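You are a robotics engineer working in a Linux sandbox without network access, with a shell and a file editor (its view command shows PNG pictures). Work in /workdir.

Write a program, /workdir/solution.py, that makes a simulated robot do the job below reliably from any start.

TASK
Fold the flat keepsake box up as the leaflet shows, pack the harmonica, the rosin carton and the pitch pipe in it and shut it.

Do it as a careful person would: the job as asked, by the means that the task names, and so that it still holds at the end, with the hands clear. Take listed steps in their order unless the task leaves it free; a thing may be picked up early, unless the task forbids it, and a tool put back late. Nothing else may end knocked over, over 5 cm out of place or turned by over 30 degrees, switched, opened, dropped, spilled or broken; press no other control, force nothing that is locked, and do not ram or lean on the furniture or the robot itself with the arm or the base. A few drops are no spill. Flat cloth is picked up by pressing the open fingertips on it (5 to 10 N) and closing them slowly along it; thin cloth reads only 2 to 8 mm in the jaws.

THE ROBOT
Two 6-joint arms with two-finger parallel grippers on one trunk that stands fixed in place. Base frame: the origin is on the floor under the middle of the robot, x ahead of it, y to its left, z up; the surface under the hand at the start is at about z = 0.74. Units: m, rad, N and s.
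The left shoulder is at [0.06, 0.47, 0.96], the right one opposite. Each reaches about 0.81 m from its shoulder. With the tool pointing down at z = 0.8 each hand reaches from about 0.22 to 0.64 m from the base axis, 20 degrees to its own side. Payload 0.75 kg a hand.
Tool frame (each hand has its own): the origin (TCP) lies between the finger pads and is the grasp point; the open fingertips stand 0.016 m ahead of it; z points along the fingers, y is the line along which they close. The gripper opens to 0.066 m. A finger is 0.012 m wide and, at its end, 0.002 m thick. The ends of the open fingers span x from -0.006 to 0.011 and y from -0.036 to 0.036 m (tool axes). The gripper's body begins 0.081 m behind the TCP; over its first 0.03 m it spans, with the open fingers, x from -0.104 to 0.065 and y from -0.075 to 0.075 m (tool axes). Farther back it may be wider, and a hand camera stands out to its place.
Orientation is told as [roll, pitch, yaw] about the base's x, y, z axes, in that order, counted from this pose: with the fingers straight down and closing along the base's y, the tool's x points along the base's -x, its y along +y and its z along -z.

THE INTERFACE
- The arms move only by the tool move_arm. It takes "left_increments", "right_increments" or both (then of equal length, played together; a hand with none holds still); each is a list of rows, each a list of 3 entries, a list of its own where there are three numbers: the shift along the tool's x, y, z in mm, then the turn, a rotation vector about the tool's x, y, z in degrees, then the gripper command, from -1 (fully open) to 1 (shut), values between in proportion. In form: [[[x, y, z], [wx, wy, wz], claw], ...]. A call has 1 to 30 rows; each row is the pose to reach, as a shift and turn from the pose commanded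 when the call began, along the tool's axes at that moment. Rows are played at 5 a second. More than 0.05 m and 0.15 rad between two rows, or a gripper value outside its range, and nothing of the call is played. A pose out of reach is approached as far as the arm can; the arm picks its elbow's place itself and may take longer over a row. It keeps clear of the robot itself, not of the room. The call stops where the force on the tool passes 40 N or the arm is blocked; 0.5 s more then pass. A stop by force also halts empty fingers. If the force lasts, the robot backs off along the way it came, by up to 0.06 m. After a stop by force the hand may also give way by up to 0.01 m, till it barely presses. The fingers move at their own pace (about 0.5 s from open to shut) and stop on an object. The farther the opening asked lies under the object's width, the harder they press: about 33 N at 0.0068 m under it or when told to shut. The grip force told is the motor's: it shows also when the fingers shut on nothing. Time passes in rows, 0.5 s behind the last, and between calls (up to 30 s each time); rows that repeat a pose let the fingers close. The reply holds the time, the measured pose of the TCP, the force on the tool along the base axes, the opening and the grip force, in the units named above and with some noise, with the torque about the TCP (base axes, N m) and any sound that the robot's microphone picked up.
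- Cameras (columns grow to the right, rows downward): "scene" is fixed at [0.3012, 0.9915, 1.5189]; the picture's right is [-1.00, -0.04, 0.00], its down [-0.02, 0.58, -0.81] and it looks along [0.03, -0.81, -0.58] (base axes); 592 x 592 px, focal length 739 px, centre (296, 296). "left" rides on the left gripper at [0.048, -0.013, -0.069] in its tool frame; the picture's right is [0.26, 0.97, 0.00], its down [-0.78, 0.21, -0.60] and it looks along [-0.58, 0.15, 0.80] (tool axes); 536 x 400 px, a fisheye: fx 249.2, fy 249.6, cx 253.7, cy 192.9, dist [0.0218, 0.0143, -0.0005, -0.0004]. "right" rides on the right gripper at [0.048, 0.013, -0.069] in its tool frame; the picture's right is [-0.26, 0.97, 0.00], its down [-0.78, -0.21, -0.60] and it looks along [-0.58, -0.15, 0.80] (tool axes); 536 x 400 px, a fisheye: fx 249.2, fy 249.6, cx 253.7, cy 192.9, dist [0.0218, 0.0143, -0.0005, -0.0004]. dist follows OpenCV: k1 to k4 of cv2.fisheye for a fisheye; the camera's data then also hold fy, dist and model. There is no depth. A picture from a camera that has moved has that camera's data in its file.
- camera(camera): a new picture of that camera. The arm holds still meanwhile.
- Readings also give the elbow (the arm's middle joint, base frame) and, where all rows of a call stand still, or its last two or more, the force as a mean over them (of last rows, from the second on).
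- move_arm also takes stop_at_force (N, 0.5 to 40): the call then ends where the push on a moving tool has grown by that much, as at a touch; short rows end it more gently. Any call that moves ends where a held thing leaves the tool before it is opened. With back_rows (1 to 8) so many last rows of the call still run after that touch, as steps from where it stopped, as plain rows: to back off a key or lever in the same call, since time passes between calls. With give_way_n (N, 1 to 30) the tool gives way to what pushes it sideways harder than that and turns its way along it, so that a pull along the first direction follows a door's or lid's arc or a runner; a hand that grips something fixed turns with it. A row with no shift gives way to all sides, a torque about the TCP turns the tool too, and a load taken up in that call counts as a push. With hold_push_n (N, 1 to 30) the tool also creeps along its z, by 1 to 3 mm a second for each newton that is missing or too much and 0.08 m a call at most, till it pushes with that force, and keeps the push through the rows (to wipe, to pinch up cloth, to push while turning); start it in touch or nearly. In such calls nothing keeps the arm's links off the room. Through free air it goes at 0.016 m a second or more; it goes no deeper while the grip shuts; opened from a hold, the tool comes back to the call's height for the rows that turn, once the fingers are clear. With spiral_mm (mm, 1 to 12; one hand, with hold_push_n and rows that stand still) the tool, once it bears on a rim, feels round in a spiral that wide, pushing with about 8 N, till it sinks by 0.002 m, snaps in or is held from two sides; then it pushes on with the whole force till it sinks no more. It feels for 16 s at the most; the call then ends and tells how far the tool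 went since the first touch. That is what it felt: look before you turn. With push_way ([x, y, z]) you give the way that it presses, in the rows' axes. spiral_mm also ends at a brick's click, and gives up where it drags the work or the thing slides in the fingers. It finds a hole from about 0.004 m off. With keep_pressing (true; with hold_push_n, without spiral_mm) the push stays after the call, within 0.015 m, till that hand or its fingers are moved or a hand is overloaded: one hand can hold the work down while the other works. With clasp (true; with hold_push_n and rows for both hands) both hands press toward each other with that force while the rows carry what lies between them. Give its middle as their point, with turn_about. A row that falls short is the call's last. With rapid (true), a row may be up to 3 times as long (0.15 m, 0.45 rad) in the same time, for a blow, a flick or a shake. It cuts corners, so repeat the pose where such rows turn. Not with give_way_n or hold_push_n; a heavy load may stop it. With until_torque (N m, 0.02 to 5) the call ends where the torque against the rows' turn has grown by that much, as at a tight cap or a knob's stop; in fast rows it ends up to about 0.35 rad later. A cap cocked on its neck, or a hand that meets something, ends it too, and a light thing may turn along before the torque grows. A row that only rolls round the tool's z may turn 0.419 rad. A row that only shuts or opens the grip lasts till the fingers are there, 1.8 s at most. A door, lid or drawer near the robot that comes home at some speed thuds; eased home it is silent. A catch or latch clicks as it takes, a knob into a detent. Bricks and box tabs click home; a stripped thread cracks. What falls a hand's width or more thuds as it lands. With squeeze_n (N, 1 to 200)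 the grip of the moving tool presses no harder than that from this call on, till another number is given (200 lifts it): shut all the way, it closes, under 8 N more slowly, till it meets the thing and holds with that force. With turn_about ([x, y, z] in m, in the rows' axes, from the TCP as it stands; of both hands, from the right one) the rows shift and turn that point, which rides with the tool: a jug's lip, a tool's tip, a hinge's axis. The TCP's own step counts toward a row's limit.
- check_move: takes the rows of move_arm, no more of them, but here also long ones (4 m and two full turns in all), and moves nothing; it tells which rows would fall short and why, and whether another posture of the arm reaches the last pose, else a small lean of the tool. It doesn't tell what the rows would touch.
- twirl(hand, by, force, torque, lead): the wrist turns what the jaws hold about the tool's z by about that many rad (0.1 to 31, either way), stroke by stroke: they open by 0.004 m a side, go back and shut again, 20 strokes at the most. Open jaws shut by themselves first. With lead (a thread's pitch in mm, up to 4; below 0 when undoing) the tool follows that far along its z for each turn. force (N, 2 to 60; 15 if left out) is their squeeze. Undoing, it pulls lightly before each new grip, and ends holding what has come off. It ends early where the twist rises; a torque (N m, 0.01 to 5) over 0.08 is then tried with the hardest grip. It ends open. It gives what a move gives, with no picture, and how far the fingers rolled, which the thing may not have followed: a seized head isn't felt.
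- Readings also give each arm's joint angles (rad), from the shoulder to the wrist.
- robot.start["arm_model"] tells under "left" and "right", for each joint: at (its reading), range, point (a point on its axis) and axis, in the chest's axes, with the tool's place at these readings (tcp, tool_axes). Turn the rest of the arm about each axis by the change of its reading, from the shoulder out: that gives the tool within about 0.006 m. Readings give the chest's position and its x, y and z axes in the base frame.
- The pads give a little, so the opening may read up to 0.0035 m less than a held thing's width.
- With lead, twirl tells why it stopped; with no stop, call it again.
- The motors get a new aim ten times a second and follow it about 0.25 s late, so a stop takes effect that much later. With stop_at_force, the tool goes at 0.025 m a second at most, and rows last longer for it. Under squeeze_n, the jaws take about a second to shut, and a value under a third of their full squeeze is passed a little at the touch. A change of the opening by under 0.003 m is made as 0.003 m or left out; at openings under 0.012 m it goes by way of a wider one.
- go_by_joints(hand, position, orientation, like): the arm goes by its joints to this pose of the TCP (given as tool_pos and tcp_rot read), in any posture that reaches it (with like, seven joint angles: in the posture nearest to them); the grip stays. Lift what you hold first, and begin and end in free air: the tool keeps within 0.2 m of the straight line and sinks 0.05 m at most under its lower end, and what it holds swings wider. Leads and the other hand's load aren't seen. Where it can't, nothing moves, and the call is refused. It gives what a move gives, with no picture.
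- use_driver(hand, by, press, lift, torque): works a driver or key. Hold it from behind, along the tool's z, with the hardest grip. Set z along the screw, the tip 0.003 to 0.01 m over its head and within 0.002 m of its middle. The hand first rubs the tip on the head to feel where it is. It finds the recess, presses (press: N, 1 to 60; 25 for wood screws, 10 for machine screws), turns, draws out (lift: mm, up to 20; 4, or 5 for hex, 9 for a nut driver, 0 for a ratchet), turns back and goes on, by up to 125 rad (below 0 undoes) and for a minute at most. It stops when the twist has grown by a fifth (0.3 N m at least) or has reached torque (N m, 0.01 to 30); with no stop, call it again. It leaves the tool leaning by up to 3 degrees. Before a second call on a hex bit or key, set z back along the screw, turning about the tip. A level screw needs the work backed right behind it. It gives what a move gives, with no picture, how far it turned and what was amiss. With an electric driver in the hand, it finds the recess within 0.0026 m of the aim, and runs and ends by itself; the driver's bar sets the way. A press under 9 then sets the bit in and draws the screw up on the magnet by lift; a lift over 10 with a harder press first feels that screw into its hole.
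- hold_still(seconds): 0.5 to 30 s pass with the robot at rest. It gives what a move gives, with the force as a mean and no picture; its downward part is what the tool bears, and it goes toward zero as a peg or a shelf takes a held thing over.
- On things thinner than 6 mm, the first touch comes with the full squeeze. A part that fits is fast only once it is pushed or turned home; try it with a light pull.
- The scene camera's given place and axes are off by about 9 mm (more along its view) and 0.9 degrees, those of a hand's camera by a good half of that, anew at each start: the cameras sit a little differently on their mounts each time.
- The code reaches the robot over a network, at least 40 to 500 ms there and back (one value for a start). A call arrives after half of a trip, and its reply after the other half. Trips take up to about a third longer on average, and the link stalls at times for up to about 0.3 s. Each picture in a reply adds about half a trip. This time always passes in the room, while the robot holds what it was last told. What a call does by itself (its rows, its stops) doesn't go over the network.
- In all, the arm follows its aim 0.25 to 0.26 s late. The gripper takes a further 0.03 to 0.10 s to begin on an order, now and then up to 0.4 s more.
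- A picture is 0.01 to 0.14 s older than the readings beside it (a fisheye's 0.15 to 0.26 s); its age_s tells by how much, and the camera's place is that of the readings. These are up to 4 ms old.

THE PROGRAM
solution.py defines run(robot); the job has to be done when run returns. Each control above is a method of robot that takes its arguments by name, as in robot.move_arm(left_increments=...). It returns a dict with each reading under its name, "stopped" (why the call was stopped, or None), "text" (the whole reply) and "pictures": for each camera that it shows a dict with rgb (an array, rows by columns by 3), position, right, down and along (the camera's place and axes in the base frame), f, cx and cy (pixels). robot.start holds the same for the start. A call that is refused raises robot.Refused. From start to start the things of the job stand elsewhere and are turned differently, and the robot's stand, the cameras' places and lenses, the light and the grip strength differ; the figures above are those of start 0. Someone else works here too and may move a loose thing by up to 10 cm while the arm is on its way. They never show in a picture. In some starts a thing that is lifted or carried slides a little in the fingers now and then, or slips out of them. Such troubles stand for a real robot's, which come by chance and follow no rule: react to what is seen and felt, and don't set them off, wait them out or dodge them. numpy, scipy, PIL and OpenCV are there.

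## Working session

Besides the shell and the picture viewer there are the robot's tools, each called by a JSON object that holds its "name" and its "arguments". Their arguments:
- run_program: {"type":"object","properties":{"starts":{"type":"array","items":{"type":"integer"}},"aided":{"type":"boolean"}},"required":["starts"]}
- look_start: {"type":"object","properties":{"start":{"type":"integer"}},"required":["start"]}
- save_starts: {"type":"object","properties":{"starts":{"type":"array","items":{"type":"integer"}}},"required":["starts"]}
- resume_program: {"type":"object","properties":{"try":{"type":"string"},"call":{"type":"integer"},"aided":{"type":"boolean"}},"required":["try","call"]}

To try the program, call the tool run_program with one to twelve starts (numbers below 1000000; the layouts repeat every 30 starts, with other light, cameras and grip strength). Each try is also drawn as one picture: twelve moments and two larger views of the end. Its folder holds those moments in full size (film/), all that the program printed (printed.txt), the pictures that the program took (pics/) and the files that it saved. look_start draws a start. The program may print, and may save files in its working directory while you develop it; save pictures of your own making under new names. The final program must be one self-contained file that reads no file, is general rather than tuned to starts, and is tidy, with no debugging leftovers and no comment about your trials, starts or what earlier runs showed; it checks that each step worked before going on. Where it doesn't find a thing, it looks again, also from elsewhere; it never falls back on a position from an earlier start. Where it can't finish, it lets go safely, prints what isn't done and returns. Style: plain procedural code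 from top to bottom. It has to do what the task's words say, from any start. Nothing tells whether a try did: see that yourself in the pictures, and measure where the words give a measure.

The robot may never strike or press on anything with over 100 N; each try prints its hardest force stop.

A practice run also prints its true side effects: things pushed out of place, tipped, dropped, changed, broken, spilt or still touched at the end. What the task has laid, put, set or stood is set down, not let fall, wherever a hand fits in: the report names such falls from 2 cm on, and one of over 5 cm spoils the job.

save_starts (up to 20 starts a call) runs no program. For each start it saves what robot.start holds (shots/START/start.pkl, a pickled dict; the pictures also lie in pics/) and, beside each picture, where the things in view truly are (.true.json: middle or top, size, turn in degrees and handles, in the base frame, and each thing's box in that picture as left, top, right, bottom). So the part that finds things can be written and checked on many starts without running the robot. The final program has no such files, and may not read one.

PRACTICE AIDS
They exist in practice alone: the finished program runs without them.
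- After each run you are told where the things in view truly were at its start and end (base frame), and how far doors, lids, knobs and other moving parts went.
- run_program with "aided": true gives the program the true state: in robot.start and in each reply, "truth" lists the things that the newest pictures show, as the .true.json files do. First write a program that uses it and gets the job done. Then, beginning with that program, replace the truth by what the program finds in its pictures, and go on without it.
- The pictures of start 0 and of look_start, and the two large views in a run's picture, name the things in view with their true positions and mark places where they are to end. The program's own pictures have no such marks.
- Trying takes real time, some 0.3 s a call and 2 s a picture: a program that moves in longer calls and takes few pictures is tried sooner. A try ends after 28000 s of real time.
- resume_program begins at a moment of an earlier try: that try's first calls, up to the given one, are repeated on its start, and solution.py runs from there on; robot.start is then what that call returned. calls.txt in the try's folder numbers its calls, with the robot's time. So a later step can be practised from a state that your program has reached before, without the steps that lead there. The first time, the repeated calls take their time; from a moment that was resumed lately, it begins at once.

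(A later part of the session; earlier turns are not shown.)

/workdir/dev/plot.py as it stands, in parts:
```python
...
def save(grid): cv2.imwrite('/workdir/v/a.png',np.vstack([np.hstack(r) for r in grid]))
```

View /workdir/runs/075_start32/film.png

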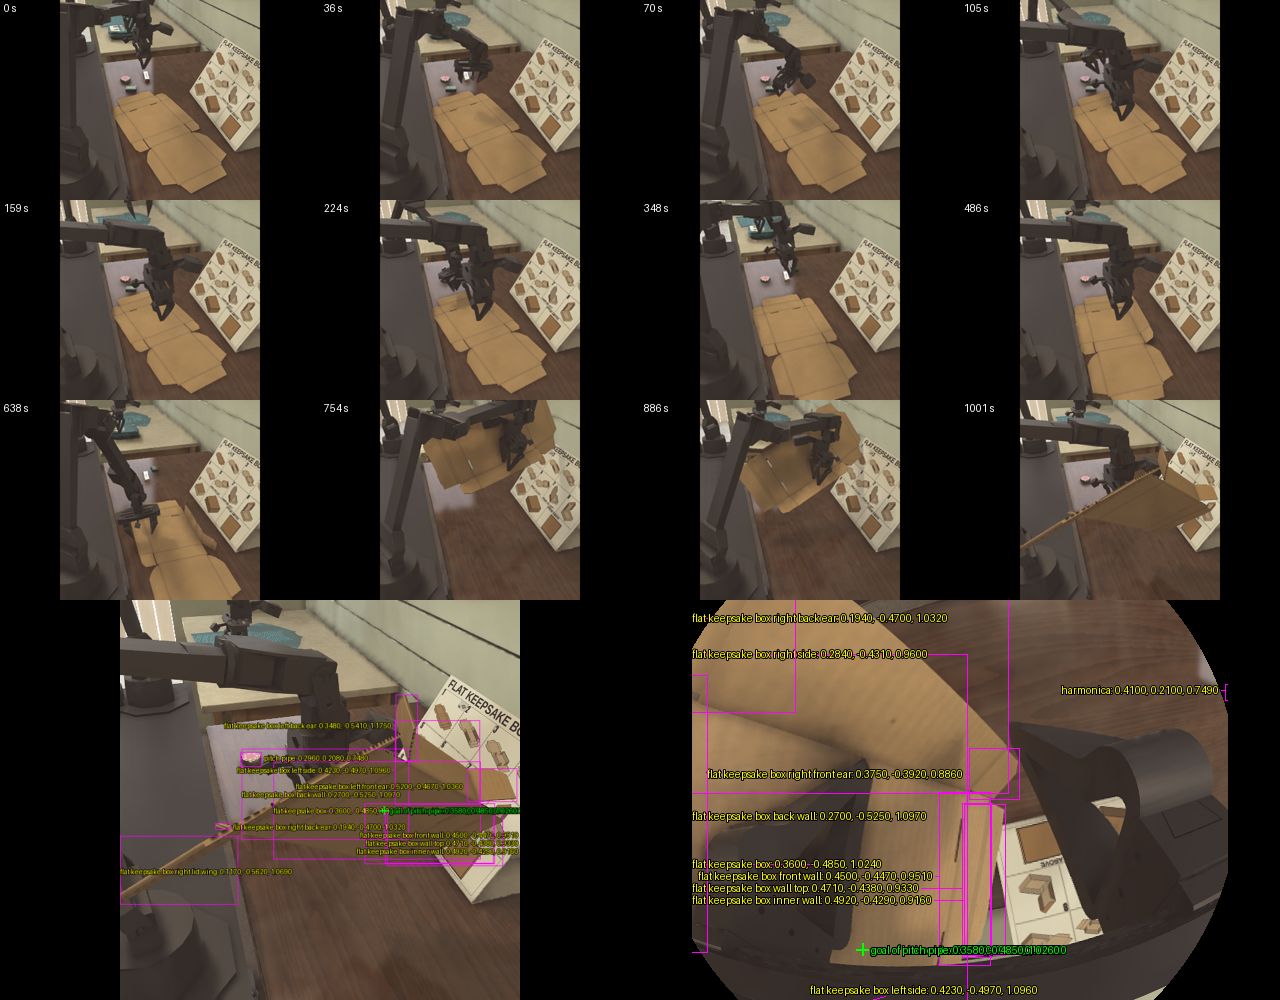

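```bash
cd /workdir; python - <<'E'
from PIL import Image
import glob
a=sorted(glob.glob('runs/075_start32/pics/*_right.png')); print([x[-13:-10] for x in a][-40:])
import pickle,cv2,numpy as np
def load(run):
    out=[]
    with open(f'/workdir/runs/{run}/log.pkl','rb') as f:
        while True:
            try: out.append(pickle.load(f))
            except EOFError: return out
ims=[]
for run,n in (('075_start32',380),('075_start45',343),('075_start35',484)):
    e=min(load(run),key=lambda e:abs(e['n']-n)); print(run,e['n'],e['reply']['right_grip_width']); ims.append(cv2.imdecode(e['picture']['rgb'],1))
f=np.array(Image.open('runs/075_start32/film/09_754s.png').convert('RGB')); print(f.shape)
ims.append(cv2.resize(f[:int(f.shape[0]*0.6),int(f.shape[1]*0.2):],(536,400)))
Image.fromarray(np.vstack([np.hstack(ims[:2]),np.hstack(ims[2:])])).save('v/a.png')
E
```

```text
['193', '197', '217', '222', '248', '252', '277', '282', '299', '327', '332', '359', '364', '375', '397', '402', '431', '435', '438', '442', '446', '450', '454', '459', '470', '474', '478', '481', '485', '489', '493', '498', '509', '513', '516', '520', '524', '528', '532', '536']
075_start32 380 0.0661
075_start45 343 0.066
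075_start35 484 0.0661
(400, 640, 3)
```

View /workdir/v/a.png

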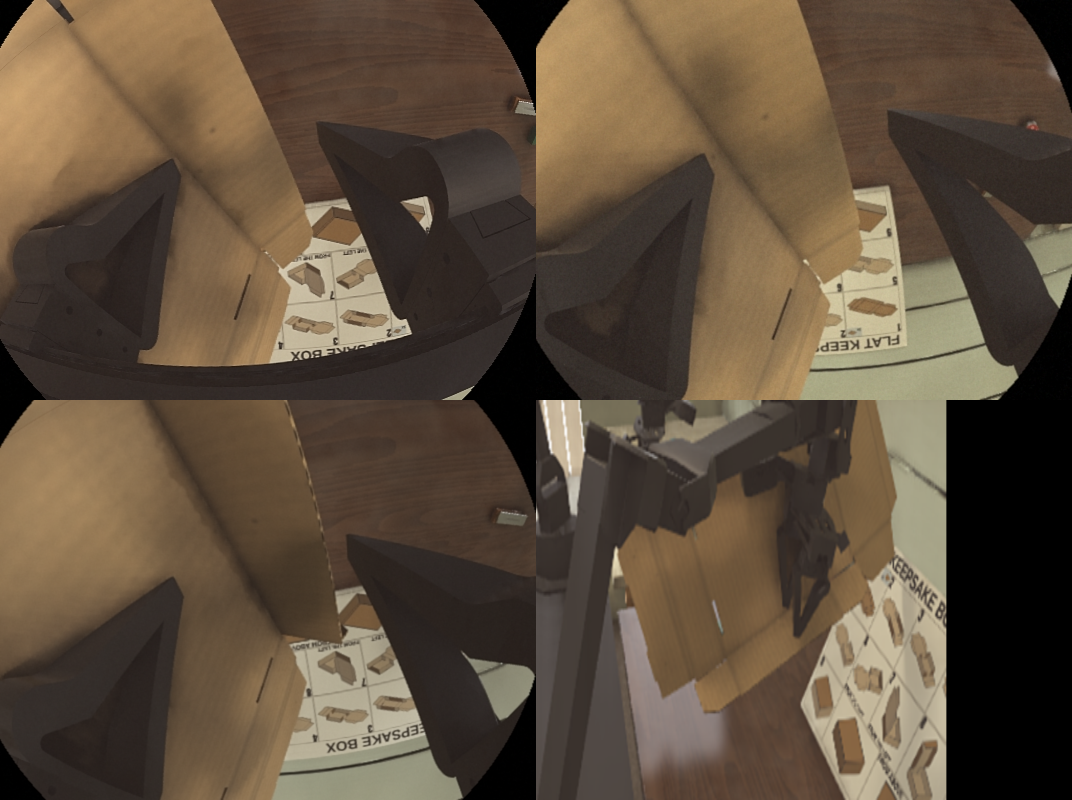

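```bash
cd /workdir; cat > dev/scan.py <<'E'
import sys,glob,pickle,re,numpy as np
np.set_printoptions(suppress=True,precision=3,linewidth=200)
def load(d):
    out=[]
    with open(d+'/log.pkl','rb') as f:
        while True:
            try: e=pickle.load(f); e.pop('picture'); out.append(e)
            except EOFError: return out
for d in sorted(glob.glob('runs/%s_*'%sys.argv[1])):
    L=load(d); print('==',d); last=None; jumps=[]
    for e in L:
        b=e['truth'].get('flat keepsake box')
        if not b or 'pose' not in e['box']: continue
        t=np.r_[b['centre'][:2],b['yaw']%360-180]; off=(t-e['box']['pose'])*[1000,1000,1]
        if (np.hypot(*off[:2])>22 or abs(off[2])>7) and (last is None or e['n']-last>5): jumps.append('%d %s %s'%(e['n'],e['tag'],np.round(off).astype(int)))
        if (np.hypot(*off[:2])>22 or abs(off[2])>7): last=e['n']
    print('  jumps:','; '.join(jumps[:14]))
    for name in ('far','near','ears','front','fwing','stand'):
        try: a,b,c,t,n=pickle.load(open(d+'/ck_%s.pkl'%name,'rb'))
        except FileNotFoundError: continue
        keys={'far':['far side'],'near':['far side','near side'],'ears':['far side','near side','far front ear','near front ear','far back ear','near back ear'],'front':['front wall','wall top','inner wall'],'fwing':['flap','far wing','near wing'],'stand':['back wall','lid','wall top','far wing','near wing']}[name]
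        print('  ',name,[round(t.get(k,{}).get('now',-99)) for k in keys],end='')
    print()
E
python dev/scan.py 075
```

```text
== runs/075_start30
  jumps: 693 front [ 20 -12   9]; 803 flap [24 38  1]
   far [90]   near [89, 87]   ears [90, 88, 78, 80, 96, 96]   front [90, 93, 87]   fwing [89, 64, 61]   stand [36, 9, 92, 64, 61]
== runs/075_start32
  jumps: 32 calibrate [20 18 -4]; 76 calibrate [26 13  3]; 208 far [-24  -3  -4]; 380 near [-86 -86 -56]; 417 near [-62 -78 -26]; 454 near [-62 -80 -26]
   far [88]
== runs/075_start35
  jumps: 426 near [-73 -65 -43]; 484 near [-90 -66 -72]; 521 near [-69 -57 -21]
   far [89]   near [88, 91]   ears [88, 91, 78, 79, 95, 96]   front [89, 88, 91]   fwing [89, 68, 65]   stand [27, -3, 88, 68, 64]
== runs/075_start37
  jumps: 73 calibrate [24  2  3]; 914 stand [-351  381  111]; 949 stand [-350  382  111]; 984 stand [-350  383  111]
   far [88]   near [88, 88]   ears [89, 89, 78, 79, 94, 96]   front [90, 80, 99]   fwing [83, 67, 60]
== runs/075_start39
  jumps: 64 calibrate [  8 -30   1]; 530 near [-84 -76 -59]; 551 near [-2 22  0]; 593 near [-3 22  1]; 855 front [41 -5  3]; 870 flap [ -3 -26   0]
   far [88]   near [88, 90]   ears [89, 91, 78, 80, 96, 98]   front [89, 91, 89]   fwing [90, 64, 67]   stand [36, 0, 90, 63, 66]
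== runs/075_start41
  jumps: 
   far [88]   near [88, 86]   ears [89, 87, 78, 79, 96, 95]   front [89, 91, 88]   fwing [85, 61, 58]   stand [36, 9, 91, 61, 58]
== runs/075_start43
  jumps: 76 calibrate [25  4  3]; 1294 stand [-29  32   1]
   far [91]   near [89, 95]   ears [90, 90, 80, 81, 98, 97]   front [89, 90, 89]   fwing [80, 67, 62]   stand [37, 9, 90, 67, 62]
== runs/075_start45
  jumps: 343 near [-98 -75 -69]; 565 ears [ 80 -39  36]; 686 front [  4 -76   2]; 702 front [ 2 25 -1]
   far [88]   near [86, 92]   ears [84, 91, 51, 78, 96, 101]   front [89, 91, 88]   fwing [86, 66, 61]   stand [36, -3, 91, 66, 61]
== runs/075_start51
  jumps: 64 calibrate [ -1 -50   2]; 73 calibrate [22 -3  3]
   far [88]   near [87, 92]   ears [88, 90, 78, 79, 103, 94]   front [89, 90, 90]   fwing [82, 63, 67]   stand [20, 9, 89, 63, 65]
== runs/075_start52
  jumps: 139 far [24  6 -8]; 376 far [-23   3   0]; 821 front [  1 -64   4]; 844 front [  6 -25   1]; 1151 flap [14 30 -1]; 1193 flap [18 29 -1]; 1207 flap [-3 27  0]; 1218 flap [-4 31  0]; 1229 flap [-4 27  1]; 1240 flap [-3 29  0]; 1251 flap [-5 28  0]; 1330 flap [-4 23  0]; 1341 flap [-4 24  0]; 1513 nwing [-4 23  1]
   far [86]   near [86, 88]   ears [86, 88, 78, 79, 98, 97]   front [89, 90, 89]   fwing [88, 61, 59]   stand [20, 9, 90, 60, 59]
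== runs/075_start54
  jumps: 29 calibrate [ 7 25 -1]; 233 far [  3   0 -10]
   far [91]   near [87, 90]   ears [90, 90, 79, 79, 96, 97]   front [89, 89, 90]   fwing [84, 62, 67]   stand [36, 9, 89, 62, 66]
== runs/075_start57
  jumps: 73 calibrate [23  6  2]; 1149 shut [ -9  43 -20]
   far [92]   near [89, 90]   ears [90, 90, 79, 80, 97, 97]   front [89, 88, 91]   fwing [85, 65, 56]   stand [36, 8, 88, 65, 56]
```

```bash
cd /workdir; wc -l src/*.py dev/*.py; cat dev/mk.sh; cat dev/tail.py; cat dev/x2.py
```

```text
   383 src/1core.py
   306 src/2see.py
   158 src/3cal.py
   127 src/4look.py
   102 src/5move.py
   317 src/6fold.py
   120 src/7pack.py
   156 src/8shut.py
    58 src/9run.py
    95 dev/calib.py
    15 dev/chain.py
    37 dev/dry.py
    72 dev/dry2.py
    11 dev/e1.py
    18 dev/e10.py
    33 dev/e11.py
     6 dev/e12.py
     9 dev/e13.py
     5 dev/e14.py
    14 dev/e15.py
    19 dev/e16.py
    33 dev/e17.py
    32 dev/e18.py
    34 dev/e19.py
    21 dev/e2.py
    37 dev/e20.py
    32 dev/e21.py
    21 dev/e3.py
    20 dev/e4.py
    14 dev/e5.py
    30 dev/e6.py
    24 dev/e7.py
    37 dev/e8.py
    18 dev/e9.py
     6 dev/ed.py
    31 dev/fake.py
    66 dev/finger.py
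    25 dev/kin.py
    21 dev/layouts.py
    55 dev/lib0.py
    49 dev/lib1.py
   132 dev/lib2.py
    16 dev/mont.py
    31 dev/off.py
    51 dev/outline.py
    14 dev/plot.py
   269 dev/prim.py
    14 dev/rect.py
    23 dev/scan.py
    72 dev/tail.py
     8 dev/x1.py
     2 dev/x2.py
    21 dev/x3.py
    48 dev/x4.py
     4 dev/x5.py
    70 dev/x6.py
  3442 total
#!/bin/bash
cd /workdir; cat src/[1-9]*.py dev/tail.py dev/$1.py > solution.py; python3 -m pyflakes solution.py 2>/dev/null | head; python3 -m py_compile solution.py


# ================================================================ development only
import pickle, time, sys
np.set_printoptions(suppress=True, precision=3, linewidth=220)
LOG = []; TR = {}; T0 = time.time()
NAMES = {'left': 'far', 'right': 'near'}
def dname(n):
    n = n.replace('flat keepsake box ', '').replace('lid flap', 'flap').replace(' lid wing', ' wing')
    return n.replace('left', 'far').replace('right', 'near')
class Count:
    def __init__(s, robot, n=0): s.r = robot; s.n = n; s.start = robot.start; s.Refused = robot.Refused; s.keep(robot.start)
    def keep(s, r): TR.update({dname(x['name']): x for x in r.get('truth', [])})
    def __getattr__(s, k):
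        f = getattr(s.r, k)
        def g(**kw):
            if NOW['reply']['clock'] > NOW.get('until', 1e9): raise TooLong()
            s.n += 1; r = f(**kw); s.keep(r)
            odd = [l[:170] for l in r['text'].split('\n') if l and not re.match('clock|left_|right_|chest|stops so|left joints|right joints|stopped: None', l)] if k != 'camera' else []
            if odd: say('   ODD', s.n, odd, [r.get(h + '_ft_force') for h in HANDS])
            return r
        return g
def say(*a):
    with open('notes.txt', 'a') as f: print(*a, file=f)
def note(*a):
    say('[%d %ds %ds]' % (NOW['robot'].n, NOW['reply']['clock'], time.time() - T0), *['%.3f' % x if isinstance(x, float) else x for x in a])
def true_state():
    b = TR.get('flat keepsake box')
    return b and (np.r_[b['centre'][:2], (b['yaw']) % 360 - 180], {k: round(v['now']) for k, v in TR.items() if abs(v.get('now', 0)) > 0.5})
_make_view = make_view
def make_view(hand, picture):
    v = _make_view(hand, picture)
    LOG.append(dict(hand=hand, n=NOW['robot'].n, picture=dict(picture, rgb=cv2.imencode('.png', picture['rgb'])[1]), reply={k: x for k, x in NOW['reply'].items() if k != 'pictures'},
                    arm={k: x for k, x in ARM[hand].items() if k != 'free'}, box=pickle.loads(pickle.dumps(BOX)), truth=dict(TR), tag=NOW.get('tag')))
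    with open('log.pkl', 'ab') as f: pickle.dump(LOG.pop(), f)
    return v
def ck(name):
    pickle.dump((ARM, BOX, {k: v for k, v in NOW.items() if k != 'robot'}, TR, NOW['robot'].n), open('ck_%s.pkl' % name, 'wb')); note('CHECKPOINT', name)
def resume(robot, run, name):
    a, b, c, t, n = pickle.load(open('/workdir/runs/%s/ck_%s.pkl' % (run, name), 'rb')); ARM.update(a); BOX.update(b); NOW.update(c); TR.update(t); NOW['robot'] = Count(robot, n)
def lidst():
    t = true_state()
    return '' if not t else ' '.join('%s=%d' % (k, t[1].get(k, 0)) for k in ('back wall', 'lid', 'flap', 'far wing', 'near wing')) + ' %s' % t[0]
def noted(fit, doubts):
    t = true_state(); short = lambda k: k.replace(' wall', 'W').replace(' wing', 'Wg').replace(' side', 'S').replace(' front ear', 'FE').replace(' back ear', 'BE').replace('wall ', '')
    names = [k for k in fit['doubts'] if k in (doubts or {}) or (t and abs(t[1].get(k, 0) - fit['folds'][k]) > 4)]
    note('look %.2f' % fit['share'], fit['pose'], *([(fit['pose'] - t[0]) * [1000, 1000, 1]] if t else []), ' '.join('%s=%.0f~%.1f' % (short(k), fit['folds'][k], fit['doubts'][k]) + ('/%d' % t[1].get(k, 0) if t else '') for k in names))
def frontst():
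    t = true_state()
    return '' if not t else '%s %s' % ([t[1].get(k, 0) for k in ('front wall', 'wall top', 'inner wall')], t[0])
import traceback
TRIES, ROUNDS, SKIP = 7, 4, [False] * 99
LIMIT = dict(all=800)
STAGES = list(zip('calibrate room far near ears front flap nwing fwing stand pack shut'.split(), STEPS))
class TooLong(Exception): pass
def stages(first=0, last=99):
    for name, step in STAGES[first:last]:
        NOW['tag'] = name; NOW['until'] = NOW['reply']['clock'] + LIMIT.get(name, LIMIT.get('all', 1e9))
        try:
            if not attempt(*step): print('GAVE UP', name); return
        except Exception as e:
            say(traceback.format_exc()); print('FAILED', name, repr(e)[:150]); return
        NOW['seen'] = dict(SEEN); ck(name)
    for h in HANDS: park(h)
    print('DONE', lidst())
def snap(tag, cam='scene'):
    cv2.imwrite('s_%s.png' % tag, NOW['robot'].camera(camera=cam)['pictures'][cam]['rgb'][..., ::-1])
def inbox(h): return np.round(rot(UP, -BOX['pose'][2]) @ (where(h) - at(0, 0, 0)) * 1000, 1)
def resume_any(robot, runs, ckname):
    x = robot.start['clock']
    name = min(runs, key=lambda r: abs(pickle.load(open('/workdir/runs/%s/ck_%s.pkl' % (r, ckname), 'rb'))[2]['reply']['clock'] - x))
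    resume(robot, name, ckname); SEEN.update(NOW['seen']); NOW['clicked'] = False
def run(robot):
    robot = Count(robot); set_up(robot); stages()
```

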